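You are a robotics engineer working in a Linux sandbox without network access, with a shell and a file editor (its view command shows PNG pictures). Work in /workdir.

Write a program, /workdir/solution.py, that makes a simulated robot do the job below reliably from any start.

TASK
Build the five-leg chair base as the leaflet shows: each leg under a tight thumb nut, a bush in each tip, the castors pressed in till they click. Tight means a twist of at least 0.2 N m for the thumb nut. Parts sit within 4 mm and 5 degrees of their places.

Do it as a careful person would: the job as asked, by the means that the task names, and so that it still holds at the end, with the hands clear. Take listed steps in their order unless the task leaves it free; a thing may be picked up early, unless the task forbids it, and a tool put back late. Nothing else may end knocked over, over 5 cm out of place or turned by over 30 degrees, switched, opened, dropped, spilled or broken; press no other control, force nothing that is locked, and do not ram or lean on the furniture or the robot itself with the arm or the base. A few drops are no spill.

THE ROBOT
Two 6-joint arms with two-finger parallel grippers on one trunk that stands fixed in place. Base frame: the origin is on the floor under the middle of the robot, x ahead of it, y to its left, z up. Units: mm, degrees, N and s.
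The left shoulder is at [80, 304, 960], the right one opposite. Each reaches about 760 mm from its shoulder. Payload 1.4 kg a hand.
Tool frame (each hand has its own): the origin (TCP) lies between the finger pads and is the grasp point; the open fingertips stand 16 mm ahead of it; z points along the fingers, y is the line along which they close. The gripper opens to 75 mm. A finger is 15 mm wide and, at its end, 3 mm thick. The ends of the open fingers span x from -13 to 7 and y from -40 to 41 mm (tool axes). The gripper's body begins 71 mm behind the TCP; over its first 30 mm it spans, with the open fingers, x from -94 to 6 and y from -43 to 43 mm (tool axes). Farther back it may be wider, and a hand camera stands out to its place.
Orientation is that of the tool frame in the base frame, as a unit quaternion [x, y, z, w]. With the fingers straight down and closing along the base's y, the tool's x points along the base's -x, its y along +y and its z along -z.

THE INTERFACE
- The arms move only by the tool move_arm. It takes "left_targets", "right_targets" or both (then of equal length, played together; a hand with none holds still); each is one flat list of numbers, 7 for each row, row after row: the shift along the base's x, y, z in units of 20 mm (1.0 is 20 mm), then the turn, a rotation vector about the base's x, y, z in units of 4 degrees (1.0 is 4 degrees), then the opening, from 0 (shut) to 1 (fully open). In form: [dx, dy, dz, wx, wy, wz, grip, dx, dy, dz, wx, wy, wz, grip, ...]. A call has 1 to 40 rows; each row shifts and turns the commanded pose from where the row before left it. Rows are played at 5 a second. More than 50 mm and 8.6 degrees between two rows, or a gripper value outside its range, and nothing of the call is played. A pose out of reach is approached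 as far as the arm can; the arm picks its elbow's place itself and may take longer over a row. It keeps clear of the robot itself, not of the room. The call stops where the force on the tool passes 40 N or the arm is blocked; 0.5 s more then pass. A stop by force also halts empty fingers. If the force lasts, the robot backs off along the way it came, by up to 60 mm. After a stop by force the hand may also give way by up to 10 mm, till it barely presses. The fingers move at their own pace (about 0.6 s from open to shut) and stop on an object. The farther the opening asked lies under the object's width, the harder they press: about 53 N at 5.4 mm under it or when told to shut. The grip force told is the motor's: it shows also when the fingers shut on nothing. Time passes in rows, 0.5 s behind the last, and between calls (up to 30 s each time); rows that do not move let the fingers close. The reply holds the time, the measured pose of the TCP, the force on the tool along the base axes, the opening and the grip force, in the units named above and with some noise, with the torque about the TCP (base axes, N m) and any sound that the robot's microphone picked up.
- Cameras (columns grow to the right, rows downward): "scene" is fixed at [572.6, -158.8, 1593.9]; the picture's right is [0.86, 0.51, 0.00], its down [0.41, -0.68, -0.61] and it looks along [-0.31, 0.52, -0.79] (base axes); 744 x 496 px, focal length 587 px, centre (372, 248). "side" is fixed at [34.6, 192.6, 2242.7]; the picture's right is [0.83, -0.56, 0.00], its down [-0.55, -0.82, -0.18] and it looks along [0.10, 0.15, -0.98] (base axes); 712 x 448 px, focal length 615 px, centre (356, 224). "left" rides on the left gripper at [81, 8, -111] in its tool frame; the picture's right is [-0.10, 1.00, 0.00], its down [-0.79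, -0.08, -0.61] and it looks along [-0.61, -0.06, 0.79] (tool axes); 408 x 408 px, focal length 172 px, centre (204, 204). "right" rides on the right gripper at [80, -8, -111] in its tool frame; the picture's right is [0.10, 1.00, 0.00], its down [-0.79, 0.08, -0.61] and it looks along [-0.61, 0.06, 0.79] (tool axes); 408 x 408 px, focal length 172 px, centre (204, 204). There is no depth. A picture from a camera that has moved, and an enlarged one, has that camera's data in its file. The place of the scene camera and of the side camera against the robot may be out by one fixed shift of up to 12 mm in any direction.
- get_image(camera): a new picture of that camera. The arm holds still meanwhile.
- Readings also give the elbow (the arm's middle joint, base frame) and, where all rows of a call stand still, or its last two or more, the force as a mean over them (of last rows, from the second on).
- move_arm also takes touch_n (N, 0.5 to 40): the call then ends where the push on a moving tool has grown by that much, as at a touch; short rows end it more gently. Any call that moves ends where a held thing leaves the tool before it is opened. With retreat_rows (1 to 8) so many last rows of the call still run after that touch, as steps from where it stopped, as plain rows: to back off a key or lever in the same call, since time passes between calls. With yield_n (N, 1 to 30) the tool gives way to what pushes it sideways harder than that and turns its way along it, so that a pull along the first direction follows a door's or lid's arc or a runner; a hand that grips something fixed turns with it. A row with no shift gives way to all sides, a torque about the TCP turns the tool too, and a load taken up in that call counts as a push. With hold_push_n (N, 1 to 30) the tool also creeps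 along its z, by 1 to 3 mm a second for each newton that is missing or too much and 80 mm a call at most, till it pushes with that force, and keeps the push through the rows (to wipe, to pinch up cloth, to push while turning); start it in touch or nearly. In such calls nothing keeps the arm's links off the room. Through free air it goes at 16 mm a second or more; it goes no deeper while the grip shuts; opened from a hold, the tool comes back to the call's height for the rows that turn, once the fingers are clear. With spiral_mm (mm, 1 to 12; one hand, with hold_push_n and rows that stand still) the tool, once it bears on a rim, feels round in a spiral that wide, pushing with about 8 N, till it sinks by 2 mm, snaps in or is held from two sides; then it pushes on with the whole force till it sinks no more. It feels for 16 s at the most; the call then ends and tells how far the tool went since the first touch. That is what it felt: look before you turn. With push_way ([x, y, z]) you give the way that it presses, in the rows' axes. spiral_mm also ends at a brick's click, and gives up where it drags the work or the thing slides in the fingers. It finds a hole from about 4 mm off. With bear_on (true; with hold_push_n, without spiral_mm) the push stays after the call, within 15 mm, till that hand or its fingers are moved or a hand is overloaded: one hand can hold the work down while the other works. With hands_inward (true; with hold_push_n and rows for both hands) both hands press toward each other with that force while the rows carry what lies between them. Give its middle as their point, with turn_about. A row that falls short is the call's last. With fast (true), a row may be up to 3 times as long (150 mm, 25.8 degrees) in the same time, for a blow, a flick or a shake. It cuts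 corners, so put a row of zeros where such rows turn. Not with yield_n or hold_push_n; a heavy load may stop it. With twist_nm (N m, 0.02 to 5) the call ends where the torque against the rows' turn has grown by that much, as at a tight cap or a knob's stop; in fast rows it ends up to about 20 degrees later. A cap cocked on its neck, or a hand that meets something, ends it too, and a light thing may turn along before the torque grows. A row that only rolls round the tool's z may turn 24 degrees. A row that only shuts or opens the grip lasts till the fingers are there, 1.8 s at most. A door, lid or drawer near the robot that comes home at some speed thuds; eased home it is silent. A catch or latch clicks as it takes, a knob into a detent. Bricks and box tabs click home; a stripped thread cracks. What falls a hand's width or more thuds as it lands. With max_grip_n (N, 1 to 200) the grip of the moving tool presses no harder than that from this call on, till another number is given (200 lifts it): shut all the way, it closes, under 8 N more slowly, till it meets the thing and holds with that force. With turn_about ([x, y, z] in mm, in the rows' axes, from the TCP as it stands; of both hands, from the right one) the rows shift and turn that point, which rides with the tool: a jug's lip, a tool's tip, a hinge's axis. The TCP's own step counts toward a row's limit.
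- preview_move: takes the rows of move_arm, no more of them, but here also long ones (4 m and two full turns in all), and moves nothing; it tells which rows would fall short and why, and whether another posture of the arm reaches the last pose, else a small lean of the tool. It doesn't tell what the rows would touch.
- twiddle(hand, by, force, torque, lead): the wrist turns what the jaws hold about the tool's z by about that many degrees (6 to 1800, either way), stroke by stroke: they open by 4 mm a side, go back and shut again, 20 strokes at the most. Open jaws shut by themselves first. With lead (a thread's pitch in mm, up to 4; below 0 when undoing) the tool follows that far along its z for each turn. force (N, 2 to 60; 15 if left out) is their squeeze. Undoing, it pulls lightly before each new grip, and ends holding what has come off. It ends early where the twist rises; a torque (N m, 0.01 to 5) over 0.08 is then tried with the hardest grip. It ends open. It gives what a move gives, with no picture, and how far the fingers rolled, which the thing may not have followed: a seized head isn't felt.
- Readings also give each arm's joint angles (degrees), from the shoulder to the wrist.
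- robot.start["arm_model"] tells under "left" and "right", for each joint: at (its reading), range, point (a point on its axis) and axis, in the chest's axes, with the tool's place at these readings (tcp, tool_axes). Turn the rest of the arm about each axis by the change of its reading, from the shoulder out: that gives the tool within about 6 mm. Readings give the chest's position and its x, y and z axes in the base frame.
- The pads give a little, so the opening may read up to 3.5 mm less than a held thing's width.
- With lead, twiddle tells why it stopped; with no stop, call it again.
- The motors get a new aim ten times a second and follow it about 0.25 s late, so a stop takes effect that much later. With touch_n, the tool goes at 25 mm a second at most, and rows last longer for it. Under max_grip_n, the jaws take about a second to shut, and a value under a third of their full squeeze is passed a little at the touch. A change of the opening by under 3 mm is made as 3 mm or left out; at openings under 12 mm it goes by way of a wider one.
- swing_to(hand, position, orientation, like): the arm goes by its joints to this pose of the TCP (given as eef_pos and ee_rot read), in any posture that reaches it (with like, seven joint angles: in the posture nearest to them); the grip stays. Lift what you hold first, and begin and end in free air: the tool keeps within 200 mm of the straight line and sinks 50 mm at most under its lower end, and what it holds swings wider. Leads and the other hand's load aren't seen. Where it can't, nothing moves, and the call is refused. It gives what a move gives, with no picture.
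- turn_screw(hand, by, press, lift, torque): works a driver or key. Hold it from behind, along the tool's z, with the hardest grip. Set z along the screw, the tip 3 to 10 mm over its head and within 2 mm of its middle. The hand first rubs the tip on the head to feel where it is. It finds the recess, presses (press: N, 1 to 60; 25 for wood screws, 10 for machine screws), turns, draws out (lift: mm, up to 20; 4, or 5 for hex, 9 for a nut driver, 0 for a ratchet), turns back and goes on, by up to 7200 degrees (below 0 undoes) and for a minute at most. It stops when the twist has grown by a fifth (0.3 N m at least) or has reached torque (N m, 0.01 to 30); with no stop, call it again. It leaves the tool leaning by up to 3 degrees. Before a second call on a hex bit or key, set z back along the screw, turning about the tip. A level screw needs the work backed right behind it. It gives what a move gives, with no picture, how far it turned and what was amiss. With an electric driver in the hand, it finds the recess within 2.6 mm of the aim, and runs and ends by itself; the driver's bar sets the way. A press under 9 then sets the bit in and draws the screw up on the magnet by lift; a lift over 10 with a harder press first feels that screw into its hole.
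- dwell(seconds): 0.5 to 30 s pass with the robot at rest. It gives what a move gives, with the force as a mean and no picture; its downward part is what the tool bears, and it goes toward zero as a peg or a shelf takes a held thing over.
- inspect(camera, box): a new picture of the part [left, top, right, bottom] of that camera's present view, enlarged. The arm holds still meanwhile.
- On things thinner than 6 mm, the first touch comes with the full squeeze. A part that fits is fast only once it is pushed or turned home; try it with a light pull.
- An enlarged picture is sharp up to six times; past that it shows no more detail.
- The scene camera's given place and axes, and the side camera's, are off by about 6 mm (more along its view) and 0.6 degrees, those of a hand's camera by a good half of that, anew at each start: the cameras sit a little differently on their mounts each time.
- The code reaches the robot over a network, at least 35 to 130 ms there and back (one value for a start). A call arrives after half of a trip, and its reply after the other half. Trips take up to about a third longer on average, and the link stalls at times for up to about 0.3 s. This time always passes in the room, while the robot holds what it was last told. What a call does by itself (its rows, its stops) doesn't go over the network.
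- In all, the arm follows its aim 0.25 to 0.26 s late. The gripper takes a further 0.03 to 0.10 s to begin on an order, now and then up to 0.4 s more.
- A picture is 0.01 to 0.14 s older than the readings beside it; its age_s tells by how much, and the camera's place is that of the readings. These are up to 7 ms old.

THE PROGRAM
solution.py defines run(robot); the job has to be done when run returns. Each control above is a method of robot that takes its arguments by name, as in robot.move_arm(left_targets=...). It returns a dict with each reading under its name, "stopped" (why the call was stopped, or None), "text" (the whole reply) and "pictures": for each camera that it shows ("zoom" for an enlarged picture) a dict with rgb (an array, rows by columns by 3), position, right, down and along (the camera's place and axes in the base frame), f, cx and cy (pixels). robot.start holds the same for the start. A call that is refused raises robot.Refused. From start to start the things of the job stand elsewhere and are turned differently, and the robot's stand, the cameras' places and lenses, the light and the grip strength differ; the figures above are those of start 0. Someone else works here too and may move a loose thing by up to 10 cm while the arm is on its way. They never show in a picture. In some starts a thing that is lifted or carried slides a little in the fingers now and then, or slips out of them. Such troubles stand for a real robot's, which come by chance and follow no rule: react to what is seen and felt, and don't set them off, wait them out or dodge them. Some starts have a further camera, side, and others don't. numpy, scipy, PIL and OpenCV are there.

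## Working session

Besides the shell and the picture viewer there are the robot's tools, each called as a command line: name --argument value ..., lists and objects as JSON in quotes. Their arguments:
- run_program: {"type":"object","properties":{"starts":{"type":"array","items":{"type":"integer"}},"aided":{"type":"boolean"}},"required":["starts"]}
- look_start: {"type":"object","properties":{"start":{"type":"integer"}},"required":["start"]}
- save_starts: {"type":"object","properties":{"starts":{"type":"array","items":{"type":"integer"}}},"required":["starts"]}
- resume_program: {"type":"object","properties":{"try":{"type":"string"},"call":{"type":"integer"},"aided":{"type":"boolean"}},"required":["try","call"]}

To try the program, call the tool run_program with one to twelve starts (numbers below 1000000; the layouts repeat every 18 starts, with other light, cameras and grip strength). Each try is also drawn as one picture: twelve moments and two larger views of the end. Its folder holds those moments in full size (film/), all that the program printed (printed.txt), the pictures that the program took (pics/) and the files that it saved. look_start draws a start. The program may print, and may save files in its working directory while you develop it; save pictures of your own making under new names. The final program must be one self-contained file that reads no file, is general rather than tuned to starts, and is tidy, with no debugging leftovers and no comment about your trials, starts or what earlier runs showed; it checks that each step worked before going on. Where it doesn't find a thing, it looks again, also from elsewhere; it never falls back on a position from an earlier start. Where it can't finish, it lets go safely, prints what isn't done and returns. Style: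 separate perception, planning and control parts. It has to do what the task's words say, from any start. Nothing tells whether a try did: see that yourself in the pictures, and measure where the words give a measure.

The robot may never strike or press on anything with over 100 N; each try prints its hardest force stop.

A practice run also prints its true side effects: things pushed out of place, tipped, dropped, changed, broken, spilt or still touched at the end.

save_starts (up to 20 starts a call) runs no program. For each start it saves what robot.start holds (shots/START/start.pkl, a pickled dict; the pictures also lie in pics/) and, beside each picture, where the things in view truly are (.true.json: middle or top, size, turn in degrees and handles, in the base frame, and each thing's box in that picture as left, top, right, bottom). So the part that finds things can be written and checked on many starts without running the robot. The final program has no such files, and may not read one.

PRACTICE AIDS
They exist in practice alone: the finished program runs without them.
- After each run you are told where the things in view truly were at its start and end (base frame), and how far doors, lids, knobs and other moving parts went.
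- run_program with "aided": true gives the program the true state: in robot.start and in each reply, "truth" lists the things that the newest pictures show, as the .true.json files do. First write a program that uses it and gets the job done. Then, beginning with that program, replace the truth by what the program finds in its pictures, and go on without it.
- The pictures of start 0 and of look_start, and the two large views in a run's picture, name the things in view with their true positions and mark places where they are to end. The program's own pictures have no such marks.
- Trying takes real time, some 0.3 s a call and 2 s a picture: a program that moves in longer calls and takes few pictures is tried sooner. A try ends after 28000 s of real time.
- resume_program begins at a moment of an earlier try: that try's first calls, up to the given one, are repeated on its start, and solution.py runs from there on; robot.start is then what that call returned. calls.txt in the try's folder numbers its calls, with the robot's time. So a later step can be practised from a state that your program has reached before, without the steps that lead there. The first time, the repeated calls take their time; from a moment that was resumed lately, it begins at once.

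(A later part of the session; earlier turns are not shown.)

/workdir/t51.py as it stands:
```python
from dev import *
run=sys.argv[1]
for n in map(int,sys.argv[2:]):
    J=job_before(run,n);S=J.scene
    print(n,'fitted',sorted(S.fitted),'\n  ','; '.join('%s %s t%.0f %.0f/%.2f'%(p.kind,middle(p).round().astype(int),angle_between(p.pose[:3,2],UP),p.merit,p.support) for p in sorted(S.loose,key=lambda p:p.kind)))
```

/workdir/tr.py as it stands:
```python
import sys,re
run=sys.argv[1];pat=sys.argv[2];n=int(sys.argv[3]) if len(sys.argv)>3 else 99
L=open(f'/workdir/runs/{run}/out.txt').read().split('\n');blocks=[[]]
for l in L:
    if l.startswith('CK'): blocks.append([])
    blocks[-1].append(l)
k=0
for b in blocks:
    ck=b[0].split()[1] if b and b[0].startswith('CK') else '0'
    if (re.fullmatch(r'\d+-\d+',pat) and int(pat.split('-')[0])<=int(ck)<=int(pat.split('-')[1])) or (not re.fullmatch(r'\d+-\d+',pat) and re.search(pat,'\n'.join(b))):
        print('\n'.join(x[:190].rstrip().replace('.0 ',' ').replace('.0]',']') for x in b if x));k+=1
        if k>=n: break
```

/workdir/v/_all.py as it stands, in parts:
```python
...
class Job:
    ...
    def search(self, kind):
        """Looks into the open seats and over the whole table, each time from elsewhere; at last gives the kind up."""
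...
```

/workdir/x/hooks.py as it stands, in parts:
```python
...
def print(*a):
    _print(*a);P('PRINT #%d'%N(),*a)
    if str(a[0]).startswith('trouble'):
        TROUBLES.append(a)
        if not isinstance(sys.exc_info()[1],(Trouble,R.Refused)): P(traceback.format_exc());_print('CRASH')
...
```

View /workdir/runs/051_start80/film.png

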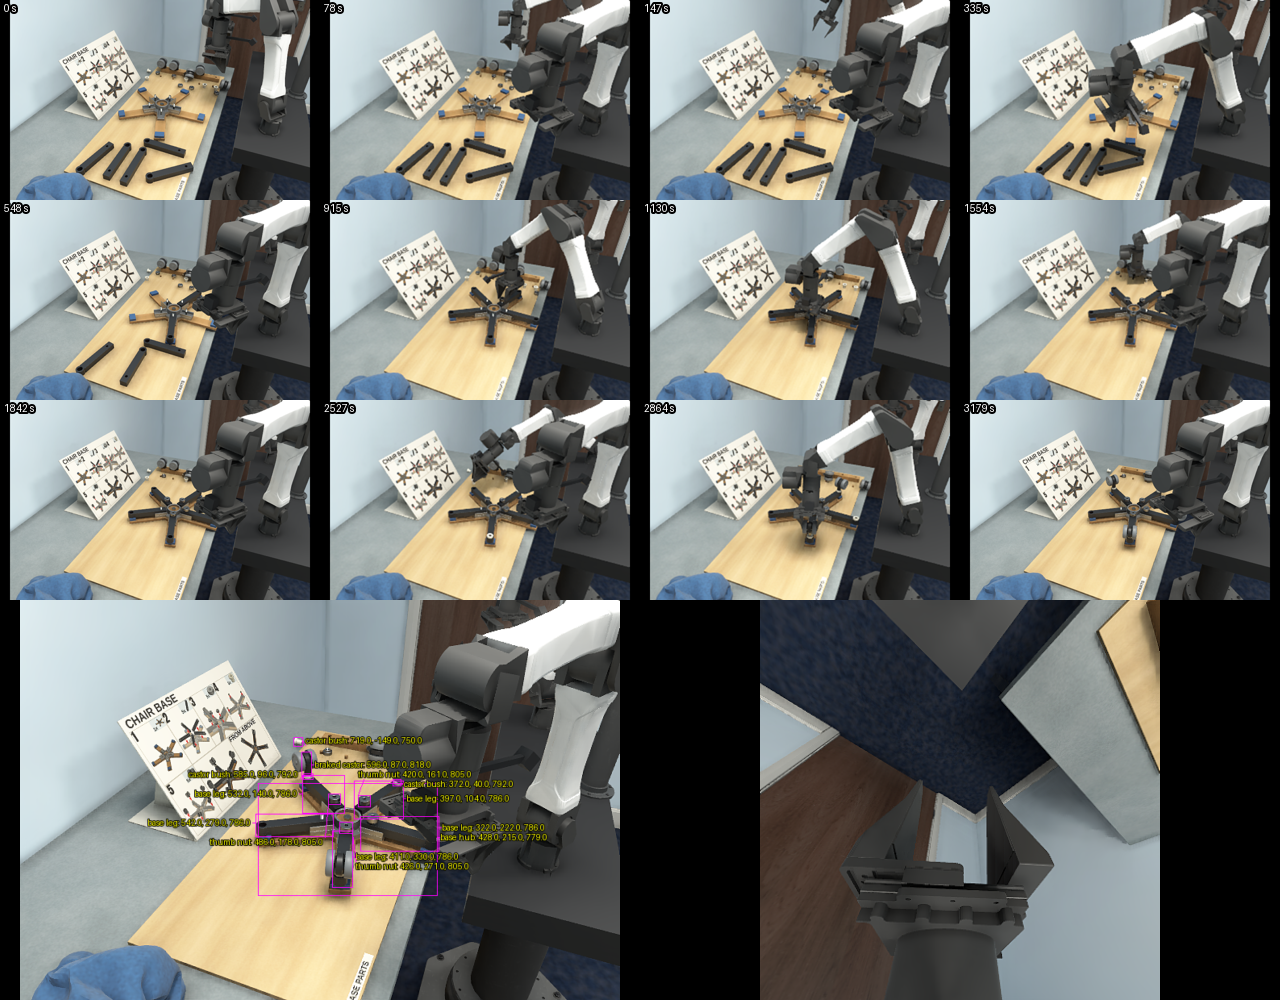

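```bash
cd /workdir; python tr.py 051_start82 'PRINT|NoneType|Drag' | grep -v "seat #\|held #\|occupant.* 0\.[0-3]" | cut -c1-190 | head -90; python t51.py 051_start82 115 1300
```

```text
CK 269 t497 cpu131
MOVE Pick leg [596 631 758] t0 132/0.95 c19 l t41 J5+24 J6+44 el46 op43
  recheck #272 True 0.92 [0.3 1.1 0 0 0 0.2]
  lower #273 [-0.4 0.1 0.4]
  grasp w24.6/24.8 [4.8 -0 -0.1 -0 0.6 -0]
PRINT #278 trouble: the leg does not come up
survey #293 1 missing [0, 0, 0, 0] weak []
CK 293 t536 cpu137
MOVE Pick leg [584 626 758] t0 156/0.94 c22 l t50 J5+39 J6+42 el55 op43
  recheck #296 False 0.94 [-1.2 -3.8 0 0 0 -6.6]
PRINT #296 trouble: the leg is not where it was
survey #311 1 missing [0, 0, 0, 0] weak []
CK 886 t2036 cpu211
MOVE Drag bush [761 -83 757] t0 91/0.84 c49 r t60 J5-5 J6+87 el33 op0
  recheck #889 True 0.86 [0.9 0 0 0 0 0]
  recheck #896 False 0.86 [-9.8 3.9 0 0 0 0]
  drag plan [-23.3 -44.2] went [-32.2 -40.3 0 0 0 0] [1 -2.1 2.5] [0.5 0.1 -0.7]
PRINT #896 trouble: the bush did not follow the fingers
survey #911 1 missing [0, 0, 0, 0] weak []
CK 911 t2090 cpu220
MOVE Drag bush [ 754 -102  750] t77 83/0.78 c21 r t58 J5-5 J6+87 el36 op0
  recheck #914 True 0.80 [0.2 0.8 0 -0 -0 0.7]
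  recheck #921 False 0.80 [-15.5 10.3 0 0 0 -12.1]
  drag plan [-24.3 -43.7] went [-39.6 -32.6 0 -0 -0 -11.4] [-1.7 -0.6 -4.3] [0.3 -2.4 -0.8]
PRINT #921 trouble: the bush did not follow the fingers
survey #936 1 missing [0, 0, 0, 0] weak []
CK 936 t2146 cpu230
MOVE Drag bush [ 737 -107  741] t180 105/0.92 c18 r t54 J5-4 J6+87 el39 op0
  recheck #939 True 0.94 [0.6 0.3 0 0 0 0]
  recheck #946 True 0.93 [1.3 5.9 0 0 0 0]
  drag plan [-12.1 -48.5] went [-10.3 -42.3 0 0 0 0] [-0.4 -1.9 -0.4] [1.5 -0.8 2.6]
CK 946 t2175 cpu234
MOVE Drag bush [ 726 -149  741] t180 105/0.93 c11 r t48 J5-4 J6+86 el44 op0
  recheck #949 True 0.92 [-0.1 0.2 0 0 0 0]
  recheck #956 True 0.91 [1.3 2.4 0 0 0 0]
  drag plan [-14.8 -47.8] went [-13.6 -45.2 0 0 0 0] [-0.2 -0.8 -0] [0.7 -1.2 1]
CK 975 t2236 cpu245
MOVE Pick bush [389  51 759] t77 105/0.84 c22 l t27 J5-3 J6-6 el120 op42
  recheck #980 True 0.87 [-1 -1.6 0 0 -0 -0.2]
  lower #981 [1.2 0 0.6]
  grasp w23.1/24.1 [1.6 0 1 0 0.3 0]
  dest 2 [631. 166. 779.] t0 l t50 J5-50 J6+99 el45
  peck #997 -- aside [0 0] at [-1.6 -1.9 15] h 14.4 end [0.1 -3] Fz4 el31 [-4.9 1.2 -13.8] [-2.4 -0.2 -9.5] [1.2 1.1 -1.7] [-1.6 -1.9 1]
  !! move_arm #998 stopped in row 13 (left hand): the force on the tool passed its limit at 40 N (the readings are from after the stop); the commanded pose is now the measured one []
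  peck #1001 -- aside [0 0] at [-0.4 0.8 13.3] h 14 end [1.9 -1.5] Fz2 el30 [-0.4 0.8 -0.7]
  !! move_arm #1002 stopped in row 8 (left hand): the force on the tool passed its limit at 40 N (the readings are from after the stop); the commanded pose is now the measured one []
  !! move_arm #1004 stopped in row 5 (left hand): the force on the tool passed its limit at 40 N (the readings are from after the stop); the commanded pose is now the measured one []
PRINT #1005 trouble: the left arm was stopped in row 5 (left hand): the force on the tool passed its limit at 40 N (the readings are from after the stop); the commanded pose is now the measu
  !! move_arm #1008 stopped in row 6 (left hand): the force on the tool passed its limit at 40 N (the readings are from after the stop); the commanded pose is now the measured one []
  dest None [514.  -1. 758.] t79 l t30 J5+0 J6+1 el89
  lower #1016 [1.2 -0.4 0.4]
  recheck #1021 True 0.80 [0.9 1.7 -3.8 0.7 1.9 0.4]
survey #1041 1 missing [0, 0, 0, 0] weak []
CK 1274 t2776 cpu302
MOVE Pick castor [312  27 777] t40 175/0.86 c13 l t10 J5-4 J6+16 el82 op67
  recheck #1279 True 0.86 [0.7 0.2 -1.8 -2 -1.7 -0.1]
  lower #1280 [0.8 0.3 0.1]
  grasp w48.4/48.6 [0.6 0 0.9 0 -0 0]
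  dest 2 [628. 165. 801.] t0 l t30 J5-5 J6-8 el49
  !! move_arm #1290 stopped in row 12 (left hand): the force on the tool passed its limit at 40 N (the readings are from after the stop); the commanded pose is now the measured one []
  !! move_arm #1292 stopped in row 4 (left hand): the force on the tool passed its limit at 40 N (the readings are from after the stop); the commanded pose is now the measured one []
PRINT #1293 trouble: the left arm was stopped in row 4 (left hand): the force on the tool passed its limit at 40 N (the readings are from after the stop); the commanded pose is now the measu
  !! move_arm #1296 stopped in row 4 (left hand): the force on the tool passed its limit at 40 N (the readings are from after the stop); the commanded pose is now the measured one []
  dest None [305. 548. 764.] t47 l t14 J5-0 J6-3 el74
  lower #1304 [0.8 0.6 -0.5]
  recheck #1309 True 0.90 [1.4 -1.6 -0.3 0.4 -0.3 -0.3]
survey #1332 1 missing [0, 0, 0, 0] weak []
CK 1332 t2884 cpu317
MOVE Pick castor [332 571 772] t47 191/0.90 c15 l t17 J5-0 J6-3 el68 op67
  recheck #1335 True 0.89 [0.3 -1 1 -0.3 0.2 0.2]
  lower #1337 [-1.7 -1 -2.3] [-0.6 -0.1 0.4]
  grasp w48.4/48.6 [-0.5 0 1.4 0 -0.1 0]
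  dest 2 [630. 163. 801.] t0 l t30 J5-4 J6-7 el49
  !! move_arm #1347 stopped in row 13 (left hand): the force on the tool passed its limit at 40 N (the readings are from after the stop); the commanded pose is now the measured one []
  !! move_arm #1349 stopped in row 4 (left hand): the force on the tool passed its limit at 40 N (the readings are from after the stop); the commanded pose is now the measured one []
PRINT #1350 trouble: the left arm was stopped in row 4 (left hand): the force on the tool passed its limit at 40 N (the readings are from after the stop); the commanded pose is now the measu
  !! move_arm #1353 stopped in row 5 (left hand): the force on the tool passed its limit at 40 N (the readings are from after the stop); the commanded pose is now the measured one []
  dest None [305. 548. 764.] t47 l t14 J5-0 J6-3 el73
  lower #1362 [-1.5 -1.2 -0.8] [-0.7 -1 -0.9]
  recheck #1367 True 0.93 [2.7 -1.1 0.4 0.4 -0.8 0.6]
survey #1390 1 missing [0, 0, 0, 0] weak []
CK 1731 t3593 cpu415
MOVE Pick castor [319  22 775] t48 194/0.91 c27 l t12 J5+1 J6+4 el108 op67
  recheck #1734 True 0.92 [-0.1 0.2 0.3 -0.1 0.1 -0]
  lower #1735 [0.9 0.3 0.5]
  grasp w48.4/48.6 [1.2 0 1 0 -0 0]
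  dest None [305. 548. 764.] t47 l t12 J5-1 J6-3 el111
  lower #1744 [-0.9 -1.6 0.4] [-0.2 0 0.7]
  recheck #1749 True 0.95 [0.4 -1.3 0.2 0.1 0 -0.2]
PRINT #1759 not done: 2 of the 5 places lack their castor
115 fitted [] 
   bush [761 -83 757] t0 91/0.84; bush [479 -51 766] t0 94/0.84; bush [351 -44 766] t0 88/0.79; bush [411 -71 766] t0 77/0.78; bush [530 -51 766] t0 94/0.83; castor [ 574 -121  802] t1 137/0.84; castor [ 650 -121  802] t1 129/0.82; castor [ 479 -195  769] t15 108/0.75; castor [ 422 -122  802] t1 122/0.84; castor [ 498 -121  801] t2 125/0.82; leg [596 631 758] t0 132/0.95; leg [537 603 758] t0 120/0.98; leg [409 603 758] t0 133/0.92; leg [473 603 758] t0 149/0.95; leg [346 603 758] t0 124/0.95; nut [571  22 758] t0 84/0.80; nut [692  17 758] t0 73/0.75; nut [457  -4 758] t0 88/0.84; nut [327   9 758] t0 71/0.78; nut [378  15 758] t0 87/0.83
1300 fitted [('bush', 0), ('bush', 1), ('bush', 2), ('bush', 3), ('bush', 4), ('castor', 1), ('castor', 3), ('castor', 4), ('leg', 0), ('leg', 1), ('leg', 2), ('leg', 3), ('leg', 4), ('nut', 0), ('nut', 1), ('nut', 2), ('nut', 3), ('nut', 4)] 
   castor [ 479 -195  769] t15 108/0.75; castor [312  27 777] t40 175/0.86
```

```bash
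cd /workdir; python tr.py 051_start82 1390-1731 | grep  "MOVE\|dest\|recheck" | cut -c1-120 | head -30; cat jl.py; python jl.py 051_start82 1284 1297; python jl.py 051_start82 990 1005;  sed -n '/^def plan_route/,$p' m/50_space.py; cat m/25_errors.py | sed -n 1,68p
```

```text
MOVE Pick castor [331 571 773] t47 194/0.93 c28 l t13 J5-1 J6-2 el112 op67
  recheck #1393 True 0.92 [3.1 -0.7 0.8 -0.3 0.4 -0.5]
  dest None [295.  44. 764.] t47 l t12 J5-0 J6+4 el108
  recheck #1408 True 0.90 [1 1.6 0.4 -0.1 -0.2 -0.7]
MOVE Pick castor [319  22 775] t48 194/0.90 c28 l t12 J5+0 J6+3 el108 op67
  recheck #1411 True 0.91 [-0 0 0.2 0.1 -0.1 0.2]
  dest None [305. 548. 764.] t47 l t12 J5-1 J6-3 el111
  recheck #1426 True 0.96 [0.4 -1.1 0.3 0 -0.1 -0]
MOVE Pick castor [330 571 773] t47 194/0.96 c28 l t13 J5-1 J6-3 el112 op67
  recheck #1429 True 0.94 [0 -0.1 0.4 0.1 -0 0.1]
  dest None [295.  44. 764.] t47 l t12 J5+0 J6+4 el108
  recheck #1444 True 0.88 [-7.7 3.4 -4.2 -4.7 -6 4.2]
MOVE Pick castor [310  26 775] t40 194/0.88 c28 l t20 J5+3 J6+9 el120 op67
  recheck #1447 True 0.86 [-0.2 -0.2 -0.3 -0.4 -0.3 0.1]
  dest None [305. 548. 764.] t47 l t9 J5-1 J6-3 el106
  recheck #1461 True 0.93 [0.8 -0.8 0.5 0.3 0.1 0.1]
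MOVE Pick castor [330 571 773] t47 194/0.93 c27 l t13 J5-1 J6-3 el112 op67
  recheck #1464 True 0.94 [0 -0 0.4 -0.2 0 -0.1]
  dest None [295.  44. 764.] t47 l t12 J5+0 J6+4 el107
  recheck #1479 True 0.88 [0.5 1.6 -0.1 -0.9 -0.6 -0.4]
MOVE Pick castor [318  22 775] t47 194/0.88 c28 l t13 J5+0 J6+4 el110 op67
  recheck #1482 True 0.89 [-0 0.3 0.3 0 -0 -0]
  dest None [305. 548. 764.] t47 l t12 J5-1 J6-3 el111
  recheck #1496 True 0.94 [-0 -1.2 0.4 0.1 -0 0.1]
MOVE Pick castor [329 570 773] t47 194/0.94 c28 l t13 J5-1 J6-3 el112 op67
  recheck #1499 True 0.94 [-0.1 0 0.2 -0 0.1 0.1]
  dest None [295.  44. 764.] t47 l t12 J5+0 J6+4 el107
  recheck #1515 True 0.88 [0.5 1 0.6 -0 -0.1 -0.8]
MOVE Pick castor [319  21 775] t48 194/0.88 c28 l t12 J5+0 J6+3 el108 op67
  recheck #1518 True 0.92 [-0.2 0.2 0.2 -0.1 0 0.1]
import pickle,sys,numpy as np,glob
np.set_printoptions(precision=1,suppress=True,linewidth=250)
d=glob.glob('runs/'+sys.argv[1]+'*')[0];log=pickle.load(open(d+'/log.pkl','rb'));base=int(sys.argv[4]) if len(sys.argv)>4 else 0
s=sys.argv[5] if len(sys.argv)>5 else 'left'
for n in range(int(sys.argv[2]),int(sys.argv[3])+1):
    name,k,r=log[n-base]
    if 'time_s' not in r or name in('get_image','inspect'): print(n,name);continue
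    t=np.reshape(k.get(s+'_targets',np.zeros(7)),(-1,7))
    print(n,len(t),'d',(t[:,:6].sum(0)*[20,20,20,4,4,4]),'p',np.array(r[s+'_eef_pos']),'q',np.array(r[s+'_joint angles']),'F',np.round(r[s+'_contact_force']).astype(int),(r['stopped'] or '')[15:50])
1284 inspect
1285 21 d [332.2 155.1  77.2 -22.  -26.    9.3] p [636.7 148.5 921.1] q [13.9 61.1  0.  29.7 55.  84.8 -9.3] F [-15   3  -5] 
1286 12 d [  0.8  -4.9 -29.5   0.5  -0.2   1. ] p [632.4 145.3 890.1] q [14.5 59.8  0.  38.7 48.7 85.5 -8.3] F [-4  2 -1] 
1287 get_image
1288 inspect
1289 inspect
1290 15 d [ 8.8 -7.1  4.6 -0.  -0.2  1.2] p [631.  140.9 866.5] q [14.8 67.2  0.  28.5 54.9 85.3 -7.2] F [-3  0 -6] 12 (left hand): the force on the to
1291 1 d [0. 0. 0. 0. 0. 0.] p [631.5 140.4 876.4] q [14.8 65.7  0.  29.5 54.5 85.3 -7.2] F [-8  2 -2] 
1292 14 d [13.1 -5.5 20.1 -0.1 -4.1  0.9] p [622.1 142.4 878.3] q [14.7 65.4  0.  29.1 57.4 84.4 -7.7] F [ 3 -1 -3] 4 (left hand): the force on the too
1293 1 d [0. 0. 0. 0. 0. 0.] p [618.8 142.8 866.1] q [14.7 66.   0.  30.3 57.  84.4 -7.7] F [11 -3 -1] 
1294 1 d [0. 0. 0. 0. 0. 0.] p [620.3 142.  874.3] q [14.7 65.2  0.  30.1 57.1 84.4 -7.7] F [-14   4  -2] 
1295 3 d [ 1.4 -0.8  8.2 -0.2 -0.8 -0. ] p [619.7 141.3 875.6] q [14.8 65.3  0.  29.8 57.4 84.4 -7.7] F [-8  2 -2] 
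1296 6 d [-6.9  2.6 50.5 -0.4 -1.5 -0.1] p [598.2 147.1 853.3] q [14.8 67.6  0.  28.8 62.6 84.4 -7.8] F [-11   1  -2] 4 (left hand): the force on the too
1297 1 d [0. 0. 0. 0. 0. 0.] p [596.5 147.3 842.3] q [14.8 68.8  0.  28.8 62.5 84.3 -7.8] F [13 -4 -2] 
990 15 d [ 4.5 -5.1  2.8  0.5 -0.  -0.4] p [621.8 157.6 849.8] q [-1.3 73.5  0.  39.6 55.5 40.4 99.2] F [0 1 1] 
991 get_image
992 inspect
993 15 d [ 3.6  0.7  2.9  0.1  0.1 -0. ] p [627.1 159.6 857. ] q [-1.4 75.4  0.  34.  58.8 40.5 99. ] F [6 1 2] 
994 get_image
995 inspect
996 13 d [  2.9  -0.7 -26.8   0.1   0.1  -0.1] p [628.5 157.3 831.7] q [-1.4 80.3  0.  30.7 58.  39.1 98.7] F [8 3 1] 
997 5 d [ 0.1 -0.9 -8.6  1.3  0.4  0.3] p [630.2 155.5 831.5] q [-1.1 79.9  0.  31.  57.2 40.3 99.1] F [2 2 4] 
998 15 d [ 0.8  2.   8.5 -1.2 -0.4 -0.5] p [624.6 157.9 828.5] q [-1.7 81.3  0.  30.2 59.  37.4 98.3] F [12  2 -3] 13 (left hand): the force on the to
999 1 d [0. 0. 0. 0. 0. 0.] p [627.5 158.4 839.2] q [-1.7 79.9  0.  30.9 58.4 37.3 98.2] F [-16  -2   3] 
1000 14 d [  3.8  -1.3 -11.5   4.   -0.3   0.5] p [629.7 159.5 830.2] q [-1.5 80.2  0.  30.8 57.7 40.  98.6] F [-31  -2   4] 
1001 5 d [ 0.  -0.9 -8.6  1.3  0.4  0.3] p [631.7 157.5 831. ] q [-1.4 80.6  0.  30.2 57.1 39.4 99.2] F [7 2 2] 
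1002 17 d [ 0.8  0.7 37.  -1.2 -0.4 -0.5] p [615.  158.4 848.3] q [-1.8 78.9  0.  30.  65.2 37.6 97.5] F [ 1  1 -4] 8 (left hand): the force on the too
1003 1 d [0. 0. 0. 0. 0. 0.] p [618.1 158.1 856.2] q [-1.7 77.8  0.  30.6 63.9 37.6 97.6] F [1 0 1] 
1004 15 d [14.3 -2.  -2.9  3.8 -3.3  0.9] p [612.8 160.1 843.7] q [-2.  79.   0.  31.1 64.9 37.3 97.6] F [-4 -1 -5] 5 (left hand): the force on the too
1005 1 d [0. 0. 0. 0. 0. 0.] p [618.7 159.8 857.2] q [-1.9 77.9  0.  30.4 64.1 37.3 97.6] F [5 0 1] 
def plan_route(errors, start, goal, points, relief):
    """Joint readings that take the hand (its points, tool frame) up, across and down, no higher than needed."""
    def rise(joints, height):
        tool = errors.links(joints)[-1]
        lift = height - transform(tool, points)[:, 2].min()
        if lift < 3:
            return joints[None]
        lifts = np.linspace(0, lift, int(lift / 22) + 2)[1:]
        return np.r_[[joints], within_limits(errors.joints_for(raised(errors, tool, lifts)))]

    for height in relief.heights.min() + np.arange(40, 320, 20):
        up, down = rise(start, height), rise(goal, height)[::-1]
        for via in (down[0], np.r_[up[-1, 0], down[0, 1:]], np.r_[down[0, 0], up[-1, 1:]]):
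            dense = np.r_[joint_line(up[-1], via, 2), joint_line(via, down[0], 2)]
            if relief.gap(errors.links(dense)[-1], points, 20).min() > 14:
                return np.r_[up[1:], joint_line(up[-1], via), joint_line(via, down[0]), down[1:]]
    raise Trouble("there is no free way for the arm")


def hand_pose(side, reach, swing, height, roll=0.0, tilt=0.0, tilt_way=0.0):
    """A tool pose by its place round the shoulder; the fingers tilt outward, or tilt_way from that."""
    foot = shoulder(side) * [1, 1, 0]
    return (shift(*foot) @ turn_z(swing) @ shift(reach, 0, height) @ turn_z(tilt_way) @ turn_y(-tilt)
            @ turn_z(roll - tilt_way) @ FINGERS_DOWN)


class ArmErrors:
    """Where the tool and its camera truly are for given joint readings.

    The values are the shift and turn of the arm's foot, the offsets of the six
    joints, the shift and turn of the camera on its mount, and the sag of the big
    and of the small joints. A sense tells, from -1 to 1, which way each joint last moved.
    """

    LIKELY = np.r_[np.zeros(18), 0.05, 0.45]
    SPREAD = np.r_[[15.0] * 3, [0.7] * 3, [2.0] * 6, [3.5] * 3, [0.5] * 3, 0.03, 0.15]
    BACKLASH = np.array([0.12, 0.07, 0.04, 0.03, 0.08, 0.06])
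    SCATTER = np.diag([0.7] * 3 + [0.12] * 3) ** 2

    def __init__(self, side, stated_mount):
        self.side, self.stated_mount = side, stated_mount
        self.values, self.covariance = self.LIKELY.copy(), np.diag(self.SPREAD ** 2)
        self.sightings = []

    def foot(self, values=None):
        return nudge((self.values if values is None else values)[:6], shoulder(self.side))

    def _deviation(self, values, torques, sense):
        return values[6:12] + np.r_[0, values[[18, 18, 19, 19]], 0] * torques - self.BACKLASH * sense

    def mount(self, values=None):
        values = self.values if values is None else values
        return nudge(values[12:18], self.stated_mount[:3, 3]) @ self.stated_mount

    def links(self, joints, sense=0.0):
        true_joints = joints + self._deviation(self.values, gravity_torques(self.side, joints), sense)
        return self.foot() @ np.array(link_poses(self.side, true_joints))

    def joints_for(self, tool, sense=0.0):
        """The readings at which the tool truly has this pose or these poses."""
        joints = backward(self.side, inverse(self.foot()) @ tool)
        return joints - self._deviation(self.values, gravity_torques(self.side, joints), sense)

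    def _cameras(self, values, joints, sense):
        """Camera poses for rows of readings; a row of NaN stands for the tool's own frame."""
        true_joints = joints + self._deviation(values, gravity_torques(self.side, joints), sense)
        tools = self.foot(values) @ forward(self.side, true_joints)
        return np.where(np.isnan(tools[:, :1, 3:]), np.eye(4), tools) @ self.mount(values)

    def _slopes(self, joints, sense):
        cameras = self._cameras(self.values, joints, sense)
        slopes = [difference(self._cameras(self.values + step, joints, sense), cameras) / step.sum()
                  for step in np.diag(self.SPREAD) * 1e-3]
        return cameras, np.stack(slopes, -1)

    def camera_covariance(self, joints, sense):
        slopes = self._slopes(joints[None], sense[None])[1][0]
        return slopes @ self.covariance @ slopes.T + self.SCATTER

    def learn(self, joints, sense, camera_pose, covariance):
        """Takes in where the camera was found at these readings, and fits all sightings anew."""
        self.sightings.append((joints, sense, camera_pose, np.linalg.inv(4 * covariance + self.SCATTER)))
        joints, sense, found, weights = (np.array(column) for column in zip(*self.sightings))
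        for turn in range(6):
            cameras, slopes = self._slopes(joints, sense)
            misses = difference(found, cameras)
            surprise = np.einsum("ni,nij,nj->n", misses, weights, misses)
            trust = weights / (1 + (turn > 1) * surprise / 15)[:, None, None]
            self.covariance = np.linalg.inv(np.diag(self.SPREAD ** -2)
                                            + np.einsum("nia,nij,njb->ab", slopes, trust, slopes))
            self.values = self.values + self.covariance @ (
                np.einsum("nia,nij,nj->a", slopes, trust, misses) + (self.LIKELY - self.values) / self.SPREAD ** 2)
```

```bash
cd /workdir; python tr.py 051_start86 1299-1420 | grep -v "seat #\|held #\|occupant.* 0\.[0-3]" | cut -c1-190 | head -60;  python jl.py 051_start86 1350 1366
```

```text
CK 1299 t2834 cpu582
MOVE Pick castor [ 495 -170  803] t3 126/0.82 c23 r t28 J5+7 J6+17 el105 op67
  recheck #1304 True 0.97 [-1.4 -0.3 0.6 -0 0.3 -0.3]
  lower #1305 [-0.1 -0.1 0]
  grasp w48.5/48.6 [0.9 0 0.8 0 -0 0]
  dest None [282. -61. 765.] t47 r t20 J5-8 J6+21 el77
  lower #1313 [1 0.8 1.3]
  recheck #1318 True 0.93 [-5.5 -2.6 -6.8 2.6 -11.6 -0.3]
CK 1318 t2866 cpu587
MOVE Pick castor [308 -54 775] t36 183/0.93 c10 l t6 J5-4 J6+62 el76 op67
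  recheck #1323 True 0.93 [-0.1 0.2 -0.1 0.2 -0 0.1]
  lower #1325 [1.2 1.2 -0.8] [0.2 -0.5 0]
  grasp w48.2/48.6 [0.6 0 -0.1 0 0.1 0]
  dest 2 [629. 356. 801.] t0 l t30 J5+8 J6+7 el56
  lower #1344 [-1.9 -0.3 -2.4] [-1.4 0.1 -3.1] [-2.2 0.4 -2.1] [1.8 -0.8 3.1] [-2.8 0.3 -4.2] [-1.6 0.6 -1.2]
  peck #1350 IN aside [0.7 0.2] at [-0.9 0.8 22] h 18.3 12.4 end [0.6 0.6] Fz4 el45
  !! move_arm #1351 None ['heard: snap']
  sink #1351 h-0.2 [-2.7 1.2 0.5 0.9 1.5] Fz1
  !! move_arm #1354 stopped in row 9 (left hand): the arm was blocked; the commanded pose is now the measured one []
  !! move_arm #1356 stopped in row 10 (left hand): the arm was blocked; the commanded pose is now the measured one []
  !! move_arm #1358 stopped in row 9 (left hand): the arm was blocked; the commanded pose is now the measured one []
  !! move_arm #1360 stopped in row 10 (left hand): the arm was blocked; the commanded pose is now the measured one []
  press [-35.6 -4.8 2.6] 9/846.5 1/849.7 -1/852.8 1/849.2 0/853 -1/844 -1/852.4 -0/833.2 1/849.6 3/850.4
  occupant #1367 castor 2 0.76 NOT [1.1 0.9 1.1 4.4 1.7 168]
PRINT #1367 trouble: the castor does not sit at its place
BOARD MOVED [465.7 201.2 747.4]
survey #1390 1 missing [0, 0, 0, 0] weak []
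CK 1390 t3000 cpu600
MOVE Pick castor [618 360 834] t0 136/0.83 c33 l t40 J5+12 J6+10 el91 op67
  lower #1394 [0.2 0.4 -0.3]
  grasp w48.2/48.6 [1.5 0 0.3 0 0.1 0]
  sink #1396 h-0.5 [-0.1 0.3 -0.3 -0 0] Fz5
  !! move_arm #1398 stopped in row 11 (left hand): the arm was blocked; the commanded pose is now the measured one []
  !! move_arm #1400 stopped in row 12 (left hand): the arm was blocked; the commanded pose is now the measured one []
  !! move_arm #1402 stopped in row 9 (left hand): the arm was blocked; the commanded pose is now the measured one []
  !! move_arm #1404 stopped in row 10 (left hand): the arm was blocked; the commanded pose is now the measured one []
  press [-42.1 -7.5 1.8] 1/855 -0/856.2 1/852.6 1/855.9 1/852.8 1/855.9 2/843.7 2/854.7 7/854.2
  occupant #1411 castor 2 0.77 NOT [-1.8 -0.4 3.2 -5.6 -2.3 168.3]
PRINT #1411 trouble: the castor does not sit at its place
BOARD MOVED [438 187 747.4]
  occupant #1424 castor 2 0.84 NOT [-0.1 0.5 1.9 -0.3 0.4 -13.8]
survey #1434 1 missing [0, 0, 0, 0] weak []
1350 inspect
1351 3 d [-11.    4.    5.9  -2.1  -1.   -2.4] p [646.9 350.2 853.7] q [-3.  56.4  0.  54.2 35.2 98.7  7.6] F [15 -1  1] 
1352 5 d [  0.1   1.7 -14.7   0.6   0.6  16.1] p [646.8 346.9 851.8] q [-2.5 58.6  0.  49.9 39.  99.9  9.6] F [-16   5  -1] 
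1353 10 d [-73.1 -17.5 -64.6  -5.2  19.8 -12.4] p [645.  345.5 846.5] q [-2.5 58.9  0.  50.2 39.1 99.2  9.1] F [4 1 9] 
1354 9 d [-57.5  -9.4 -33.3  -2.3  13.5   0.3] p [644.7 346.3 849.7] q [-2.6 58.1  0.  51.2 38.4 99.3  9.1] F [-7  0  1] 9 (left hand): the arm was blocked;
1355 1 d [0. 0. 0. 0. 0. 0.] p [646.9 347.7 852.8] q [-2.7 57.9  0.  51.1 38.  99.4  9. ] F [-5  0 -1] 
1356 13 d [-191.2  -32.1 -126.5   -7.7   46.9    1.3] p [644.1 346.2 849.2] q [-2.6 58.2  0.  51.  38.7 99.3  9.2] F [-6  0  1] 10 (left hand): the arm was blocked
1357 1 d [0. 0. 0. 0. 0. 0.] p [647.2 348.  853. ] q [-2.7 58.1  0.  50.8 38.2 99.4  9. ] F [ 2 -1  0] 
1358 15 d [-246.   -40.5 -132.    -9.8   60.1    2.5] p [642.1 346.1 844. ] q [-2.6 58.4  0.  51.6 38.4 99.2  9.1] F [-9  0 -1] 9 (left hand): the arm was blocked;
1359 1 d [0. 0. 0. 0. 0. 0.] p [646.9 347.7 852.4] q [-2.7 57.9  0.  51.1 38.  99.4  9. ] F [-4  0 -1] 
1360 17 d [-293.8  -48.3 -121.   -11.5   73.1    4.3] p [613.3 343.5 833.2] q [-2.9 59.2  0.  50.3 46.8 98.6 11.9] F [-8  0  0] 10 (left hand): the arm was blocked
1361 1 d [0. 0. 0. 0. 0. 0.] p [620.  345.6 849.6] q [-2.9 57.9  0.  49.5 46.6 98.9 11.8] F [-2  0  1] 
1362 4 d [33.4  3.4 18.8  2.6 -8.2 -1.7] p [620.9 345.7 850.4] q [-2.9 57.8  0.  49.7 46.3 99.1 11.6] F [-2  0  3] 
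1363 2 d [-25.9  -1.2  -1.5  -2.    5.8   1.7] p [620.6 346.2 851.3] q [-3.  57.8  0.  49.4 46.7 99.  11.7] F [14  0  3] 
1364 3 d [-0.3  0.5  0.9 -0.1  0.1  0.1] p [619.8 346.1 850.8] q [-2.9 57.6  0.  49.9 46.4 99.  11.8] F [-7  1 -1] 
1365 9 d [-5.1  1.4 37.5 -0.2  1.8 -0.1] p [617.4 347.6 901.3] q [-3.1 57.3  0.  38.9 57.6 99.  11.7] F [-16  -1  -4] 
1366 get_image
```

```bash
cd /workdir; python tr.py 051_start72 'come up' | cut -c1-150 | head -24; python - <<'E'
import re
for r in ('72','82','88'):
    import subprocess
    for l in open(f'/workdir/runs/051_start{r}/out.txt'):
        m=re.search(r'#(\d+) trouble: the leg does not come up',l)
        if m:
            n=int(m[1]);print(subprocess.run(f'python jl.py 051_start{r} {n-4} {n-3}',shell=True,capture_output=True,text=True).stdout,end='')
E
grep -n "def raised" -A16 m/*.py | cut -d- -f3-; grep -n "JOINT_LOW\b.*=\|STRETCHED =\|JOINT_HIGH =" m/*.py; grep -n "def one_way_down" -A22 m/*.py | cut -d- -f3-
```

```text
CK 334 t582 cpu463
MOVE Pick leg [-54 784 752] t0 88/0.95 c14 l t20 J5+11 J6+29 el62 op43
  recheck #337 True 0.98 [-1.7 -0.8 0 0 0 0.2]
  lower #340 [-0.5 -1.4 -4.3] [-0.9 1.1 3.3] [-1.1 0.7 0.1]
  grasp w24.4/24.8 [1.9 0 -0.1 -0 -0 0]
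PRINT #345 trouble: the leg does not come up
survey #360 1 missing [0, 0, 0, 0] weak []
CK 360 t653 cpu467
MOVE Pick leg [-56 784 752] t0 146/0.94 c19 l t20 J5+12 J6+29 el71 op43
  recheck #363 True 0.93 [-2.1 -2 0 0 0 0]
  lower #364 [-0.2 0.2 -0.5]
  grasp w24.6/24.8 [0.4 0 -0.1 0 0.2 -0]
PRINT #369 trouble: the leg does not come up
survey #384 1 missing [0, 0, 0, 0] weak []
CK 384 t686 cpu471
MOVE Pick leg [-56 782 752] t0 136/0.94 c27 l t10 J5+7 J6+31 el66 op43
  recheck #387 True 0.95 [-0.1 0.1 0 0 0 -0]
  lower #388 [-1.2 -0.1 -0.6]
  grasp w24.6/24.8 [0.9 0 -0.1 0 0.2 0]
PRINT #393 trouble: the leg does not come up
survey #408 1 missing [0, 0, 0, 0] weak []
CK 408 t721 cpu476
MOVE Pick leg [-57 779 752] t0 144/0.93 c28 l t50 J5+26 J6+24 el112 op43
  recheck #411 True 0.91 [-1.1 2 0 0 0 -0]
341 3 d [-4.3  6.  17.7  1.7 -0.2 -0.6] p [-79.  816.8 789.9] q [-103.7   58.7    0.    60.6   40.6  101.5   28. ] F [  1 -11  -1] 
342 10 d [ 1.4  4.3 56.8  1.8  0.5  0.4] p [-78.1 815.5 812.8] q [-103.4   57.3    0.    57.9   45.2  102.1   28.4] F [-1 -1 -8] 
365 3 d [-2.4  6.  16.7  1.6 -0.  -0.5] p [-64.7 799.9 784.4] q [-102.4   53.8    0.    71.4   34.7  102.3   29. ] F [0 2 0] 
366 10 d [ 1.9  4.6 55.8  1.8  0.6  0.4] p [-62.9 796.9 803.5] q [-102.2   52.1    0.    69.8   38.8  102.5   29.3] F [  0   0 -11] 
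389 3 d [-3.6  5.9 16.1  1.9 -0.2 -0.4] p [-48.1 775.3 783.1] q [-102.9   55.8    0.    66.7   46.2   97.3   30.1] F [ 2 -8  0] 
390 10 d [ 2.1  4.5 54.8  1.8  0.4  0.3] p [-45.7 772.6 800.9] q [-102.7   54.5    0.    64.8   50.3   97.5   30.3] F [  0   0 -10] 
413 3 d [-2.5  6.2 13.9  1.2 -0.2 -0.7] p [-63.6 792.2 784. ] q [-97.4  41.3   0.  112.2 -22.1 116.7  23.1] F [-1  1  0] 
414 10 d [ 1.3  5.  53.3  1.6  0.3  0.6] p [-62.1 783.4 805.9] q [-97.2  36.7   0.  111.9 -14.9 117.3  23.4] F [ -2   2 -10] 
274 3 d [ 4.   4.5 22.6  0.3 -1.5 -0.7] p [593.  669.7 788. ] q [-31.   71.9   0.   43.9  23.9 114.8  43.7] F [-1 -1  0] 
275 10 d [ 4.3  4.2 64.1  1.6 -2.1  0.6] p [587.9 665.4 812. ] q [-30.9  69.9   0.   41.3  30.4 114.8  43.8] F [-2 -1 -6] 
301 3 d [ 7.4  3.3 22.   0.1 -1.8 -0.5] p [651.1 530.9 782.2] q [ -13.2   76.4    0.    37.7   41.3  107.4 -107.5] F [7 1 0] 
302 10 d [ 5.9  2.1 67.5  1.3 -2.8  0.6] p [643.7 528.4 805.7] q [ -13.1   74.2    0.    35.9   47.7  107.5 -107.5] F [-3  0 -6] 
m/50_space.py:57:def raised(errors, tool, heights):
    """The poses that high over a tool pose, each drawn in as far as it takes not to stretch the elbow more."""
    inward = unit((shoulder(errors.side) - tool[:3, 3]) * [1, 1, 0])
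    tools = shift(z=np.asarray(heights))[..., None, :, :] @ shift(*np.outer(inward, np.arange(0, 60, 0.3))) @ tool
    elbows = np.minimum(errors.joints_for(tools)[..., 2], min(errors.joints_for(tool)[2], STRETCHED))
    return np.take_along_axis(tools, elbows.argmax(-1)[..., None, None, None], -3)[..., 0, :, :]


def plan_route(errors, start, goal, points, relief):
    """Joint readings that take the hand (its points, tool frame) up, across and down, no higher than needed."""
    def rise(joints, height):
        tool = errors.links(joints)[-1]
        lift = height - transform(tool, points)[:, 2].min()
        if lift < 3:
            return joints[None]
        lifts = np.linspace(0, lift, int(lift / 22) + 2)[1:]
        return np.r_[[joints], within_limits(errors.joints_for(raised(errors, tool, lifts)))]
m/20_models.py:264:JOINT_LOW = np.array([-145.0, -85.0, 23.0, -87.0, 4.0, -117.0])     # the elbow is kept a little bent
m/20_models.py:265:JOINT_HIGH = np.array([145.0, 116.0, 172.0, 87.0, 176.0, 117.0])
m/20_models.py:266:STRETCHED = 36.0            # with the elbow straighter than this, friction reads as a large force
m/50_space.py:50:def one_way_down(side, joints, point, drop):
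    """Turns of the joints, none of them small, that together take a point on the tool straight down by drop."""
    wanted, freedom = np.array([0.7, 1.7, 1.7, 0.0, 0.0, 1.2]), np.array([0.01, 1, 1, 20, 20, 0.01])
    slopes = jacobian(side, joints, point)[:3]
    return wanted + freedom * (slopes.T @ np.linalg.solve(slopes * freedom @ slopes.T, -drop * UP - slopes @ wanted))


def raised(errors, tool, heights):
    """The poses that high over a tool pose, each drawn in as far as it takes not to stretch the elbow more."""
    inward = unit((shoulder(errors.side) - tool[:3, 3]) * [1, 1, 0])
    tools = shift(z=np.asarray(heights))[..., None, :, :] @ shift(*np.outer(inward, np.arange(0, 60, 0.3))) @ tool
    elbows = np.minimum(errors.joints_for(tools)[..., 2], min(errors.joints_for(tool)[2], STRETCHED))
    return np.take_along_axis(tools, elbows.argmax(-1)[..., None, None, None], -3)[..., 0, :, :]


def plan_route(errors, start, goal, points, relief):
    """Joint readings that take the hand (its points, tool frame) up, across and down, no higher than needed."""
    def rise(joints, height):
        tool = errors.links(joints)[-1]
        lift = height - transform(tool, points)[:, 2].min()
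        if lift < 3:
            return joints[None]
        lifts = np.linspace(0, lift, int(lift / 22) + 2)[1:]
```

```bash
cd /workdir; cat devrun.py; grep -n "survey\|^CK" runs/051_start72/out.txt | head -8; python tr.py 051_start89 'PRINT' | grep -v "held #\|occupant.* 0\.[0-3]" | cut -c1-170 | head -50
```

```text
import pickle,time,traceback,re,os,io
np.set_printoptions(precision=2,suppress=True,linewidth=250)
cv2.setNumThreads(1)
BASE=0
class Logged:
    def __init__(s,robot):
        s.r=robot;s.start=robot.start;s.Refused=robot.Refused;s.log=[('start',{},s.slim(robot.start))];s.last=dict(robot.start)
    def slim(s,r):
        r=dict(r)
        if 'pictures' in r: r['pictures']={k:{a:b for a,b in dict(p).items() if a!='rgb'} for k,p in r['pictures'].items()}
        return r
    def __getattr__(s,name):
        if name.startswith('_'): raise AttributeError(name)
        def call(**k):
            try: r=getattr(s.r,name)(**k)
            except s.Refused as e:
                s.log.append((name,k,{'refused':str(e)}));P('REFUSED',name,str(e)[:200]);raise
            s.log.append((name,k,s.slim(r)));s.last.update(r)
            if r.get('stopped') or 'heard' in r['text']: P('  !!',name,'#%d'%N(),r.get('stopped'),[l for l in extra(r) if 'heard' in l])
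            return r
        return call
_out=[]
def P(*v):
    if not _out: _out.append(open('out.txt','w',buffering=1))
    _out[0].write(' '.join(map(str,v))+'\n')
def N(): return BASE+len(R.log)-1
def extra(r): return [l for l in r['text'].split('\n') if not re.match(r'(left_|right_|chest|time_s)',l)]
class Pk(pickle.Pickler):
    def persistent_id(s,o):
        if isinstance(o,type) and globals().get(o.__name__) is o and o.__module__==Body.__module__: return 'c:'+o.__name__
        if isinstance(o,Logged): return 'r:'
        if isinstance(o,Shape):
            for k,v in SHAPES.items():
                if v is o: return 's:'+k
        if isinstance(o,Relief): return 'n:'
class Un(pickle.Unpickler):
    def persistent_load(s,p): return {'c':lambda:globals()[p[2:]],'r':lambda:globals().get('R'),'s':lambda:SHAPES[p[2:]],'n':lambda:None}[p[0]]()
def dump(name,obj):
    with open(name,'wb') as f: Pk(f).dump(obj)
def undump(name): return Un(open(name,'rb')).load()
def checkpoint(W): dump('ck_%d.pkl'%N(),W);P('CK',N(),'t%.0f'%R.last['time_s'],'cpu%.0f'%time.process_time())
def restore(run,n):
    global BASE
    import glob
    BASE=n;W=undump(glob.glob(f'/workdir/runs/{run}_*/ck_{n}.pkl')[0]);W.scene.settle();return W
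def overlay(view,bodies,scale=1,screens=(),mask=False):
    im=view.rgb.copy()
    if mask: im[view.hidden>0]=(im[view.hidden>0]*.7+np.array([0,50,0])).astype(np.uint8)
    im=cv2.resize(im,None,fx=scale,fy=scale,interpolation=cv2.INTER_CUBIC);S=[s for b in list(bodies)+list(screens) for s in b.solids()]
    col={'board':(0,255,255),'hub':(255,0,255),'leg':(0,255,0),'nut':(255,0,0),'bush':(0,0,255),'castor':(255,255,0)}
    for b in bodies:
        Q,_=visible_edges(view,b,S)
        for u in view.project(transform(b.pose,Q))*scale-.5: cv2.circle(im,(int(u[0]*16),int(u[1]*16)),14,col.get(b.kind,(255,0,0)),-1,cv2.LINE_AA,4)
    return im
def side_by_side(ims):
    h=max(i.shape[0] for i in ims);return np.hstack([np.pad(i,((0,h-i.shape[0]),(0,0),(0,0))) for i in ims])
def snap(tag,views,bodies): cv2.imwrite(f'o{N():04d}_{tag}.jpg',side_by_side([overlay(v,bodies) for v in views])[...,::-1])
def after(cls,name):
    def deco(f):
        old=getattr(cls,name) if cls else globals()[name]
        def new(*a,**k):
            r=old(*a,**k);f(r,*a,**k);return r
        setattr(cls,name,new) if cls else globals().__setitem__(name,new)
    return deco
def run(robot):
    global R
    R=Logged(robot)
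    try: main(R)
    except Exception: P(traceback.format_exc());print(traceback.format_exc()[-400:])
    finally: pickle.dump(R.log,open('log.pkl','wb'));P('END t%.0f cpu%.0f rss%.0f'%(R.last['time_s'],time.process_time(),__import__('resource').getrusage(0).ru_maxrss/1000))
1:survey #107 8 missing [0, 0, 0, 0] weak []
2:CK 107 t185 cpu111
5:CK 140 t256 cpu113
17:CK 164 t292 cpu117
30:CK 190 t340 cpu121
34:CK 193 t348 cpu124
46:CK 216 t382 cpu128
56:CK 235 t417 cpu131
CK 768 t1798 cpu176
MOVE Pick bush [545 -49 767] t0 68/0.65 c3 r t20 J5-12 J6-35 el49 op42
  recheck #773 False 0.65 [0.2 1.1 0 0 0 0]
PRINT #773 trouble: the bush is not where it was
survey #788 1 missing [0, 0, 0, 0] weak []
CK 788 t1836 cpu185
MOVE Pick bush [546 -49 767] t0 82/0.70 c4 r t20 J5+8 J6+24 el51 op42
  recheck #791 True 0.81 [0.1 0 0 0 0 0]
  lower #792 [0.6 -0.3 -1.7]
  grasp w22.1/24.1 [-0.3 0 -2.3 0 -0.1 0]
  dest 2 [242. 206. 780.] t0 r t20 J5+0 J6+2 el59
  seat #800 2 corr [-0.6 -1.1 0.1] off [0.2 -4.2 40.1] cam[0 -0.2 0.1 -0.1 -0 -0] hub 0.59[0.5 -0.1 0 -0] leg 0.84[0.3 -0.7 0 -0.4]
  seat #803 2 corr [-0.4 -0.8 -0.5] off [-0.5 -1 39.6] cam[0.1 0.3 -0.5 -0 -0.1 -0] hub 0.66[-0.1 -0.2 0 -0] leg 0.79[0.3 -1.2 0 -0.5]
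  peck #805 -- aside [0 0] at [0.3 1.7 18.4] h 18 end [0.2 1.8] Fz6 el56 [0.1 -1.3 -2.3] [-0.5 -0.6 -2.7] [0.3 1.7 4.4]
  peck #807 -- aside [0 -0.5] at [0.1 -0.6 17.6] h 16.6 end [-0.2 -1.3] Fz7 el57 [0.1 -0.1 3.6]
  seat #810 2 corr [-0.5 -1.2 -0.7] off [0.6 0.9 46.3] cam[0 0.2 -0.7 0 -0.1 0.1] hub 0.64[-0.3 0.1 0 0.1] leg 0.86[0.3 -0.9 0 -0.4]
  peck #812 -- aside [-0.5 -0.5] at [-0.7 -2.1 13.6] h 13.4 end [-0.7 -1.9] Fz7 el57 [0.3 0.8 3.9] [-0.2 -1.6 -0.4]
  peck #815 -- aside [0 0.5] at [-0.4 -1.3 16.8] h 13.6 13.3 end [-0.5 -1] Fz9 el56 [-0.4 -1.8 2.8]
  seat #818 2 corr [-0.5 -1.3 -0.6] off [0 2 44.2] cam[0.1 0.2 -0.6 0 -0.1 0] hub 0.66[-0.2 -0.1 0 0] leg 0.82[0.4 -1.1 0 -0.5]
  peck #820 -- aside [0.5 0.5] at [-0.6 1.1 18.7] h 18.4 end [-0.6 1.3] Fz10 el55 [0.2 2.2 2.2] [-1.1 0.6 4.7]
  peck #822 -- aside [1.5 0.5] at [0.7 -0.4 18.3] h 16.9 end [-0.2 -1] Fz6 el55 [-0.8 -0.9 4.3]
  seat #825 2 corr [-0.6 -1 -0.8] off [1.9 1.1 42.9] cam[-0.1 0.3 -0.8 0 -0.1 0] hub 0.67[-0.4 -0 0 0] leg 0.85[0.3 -1.1 0 -0.5]
  peck #827 -- aside [1.5 2] at [1.4 2.6 18.6] h 18.3 end [1.5 2.6] Fz8 el54 [1.7 1 1.1] [-0.1 0.6 4.6]
  peck #829 -- aside [-2 -0.5] at [-0.9 -1.2 14] h 13.1 end [-0.7 -1.2] Fz6 el57 [1.1 -0.7 0]
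  seat #832 2 corr [-0.8 -1 -0.6] off [0 -0.1 41.6] cam[-0 0.4 -0.6 0 -0.1 0] hub 0.65[-0.2 -0 0 -0.1] leg 0.78[0.1 -1.2 0 -0.5]
  peck #834 -- aside [2 0.5] at [0.2 -0.5 16.9] h 16.5 end [0.3 -0.5] Fz7 el56 [0.1 -0 0.1] [-1.8 -1 2.9]
  peck #836 -- aside [2.5 1] at [3.9 2.5 18.2] h 17.9 end [3.9 2.6] Fz9 el54 [1.4 1.5 4.2]
  seat #839 2 corr [-0.9 -1.2 -0.3] off [0.1 -0.8 40.1] cam[0.1 0.1 -0.3 0 0 0] hub 0.64[0 0 0 -0] leg 0.78[0.3 -0.8 0 -0.5]
  peck #841 -- aside [-1.5 -3.5] at [-1.5 -2 14.4] h 13.5 end [-1.5 -2.1] Fz9 el58 [0.6 -0.7 -2.5] [-0 1.5 0.4]
  peck #843 -- aside [-1 2.5] at [-1.8 1.9 18.9] h 18.6 end [-1.7 2] Fz8 el55 [-0.8 -0.6 4.9]
  seat #846 2 corr [-0.6 -1.2 -0.2] off [0.4 -1.9 41.5] cam[0.1 0.2 -0.2 0 0 0] hub 0.62[-0.1 0.1 0 0] leg 0.81[0.8 -1 0 -0.7]
  peck #848 -- aside [2.5 0] at [2.4 0.7 19] h 18.6 end [2.4 0.9] Fz7 el55 [0.2 -1.1 -0.7] [-0.1 0.7 5]
  peck #851 -- aside [0 -4] at [-0.4 -3 17.3] h 13.6 13.3 end [-0.8 -3] Fz8 el58 [-0.4 1 3.3]
PRINT #851 trouble: the bush does not find its way in
  dest None [313.  -5. 748.] t0 r t20 J5+0 J6+1 el115
  lower #860 [-0 0.1 0.2]
  recheck #865 True 0.75 [-0.6 -1.1 0 0 0 0]
survey #885 1 missing [0, 0, 0, 0] weak []
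CK 1156 t2470 cpu255
MOVE Pick castor [ 639 -145  772] t35 114/0.74 c17 r t56 J5+9 J6-3 el91 op67
  recheck #1161 True 0.78 [0.5 0.6 0.2 0.1 0.3 -0.7]
  lower #1162 [0.1 -0.5 0.1]
  grasp w50.1/48.6 [2.3 -0 0.3 -0 1.6 -0]
  dest 2 [242. 208. 802.] t0 r t21 J5-9 J6-19 el64
  seat #1171 2 corr [-1 -1 -0.6] off [2.7 -2.3 43.1] cam[-0.3 0.4 -0.6 0 -0.1 -0] hub 0.75[-0.5 -0.1 0 0] leg 0.90[0.1 -0.9 0 -0.4] bush 0.76[-0.1 -0.1 0 0]
  seat #1175 2 corr [-0.7 -0.7 -0.4] off [-1.3 -2.4 43.6] cam[-0.1 0.3 -0.4 0.1 0 -0] hub 0.76[0 0.4 0 0] leg 0.89[0.1 -0.5 0 -0.3] bush 0.77[-0.1 0.2 0 0]
  seat #1179 2 corr [-1.2 -0.7 -1.2] off [0.4 1.4 50.1] cam[-0.6 0.5 -1.2 -0.1 -0.2 -0] hub 0.67[-0.1 -0.2 0 -0] leg 0.71[0 -0.8 0 -0.2] bush 0.73[-0.2 -0.5 0 0]
  lower #1181 [0.6 -1 -1.3] [-0.5 -1.1 -0]
  peck #1187 IN aside [-0.1 -0.7] at [-0.6 -1.8 23.2] h 17.8 7.8 end [-1 -1.5] Fz1 el62
  sink #1189 h-0.5 [-1.4 -2.1 -0.2 -0.3 -0] Fz3
```

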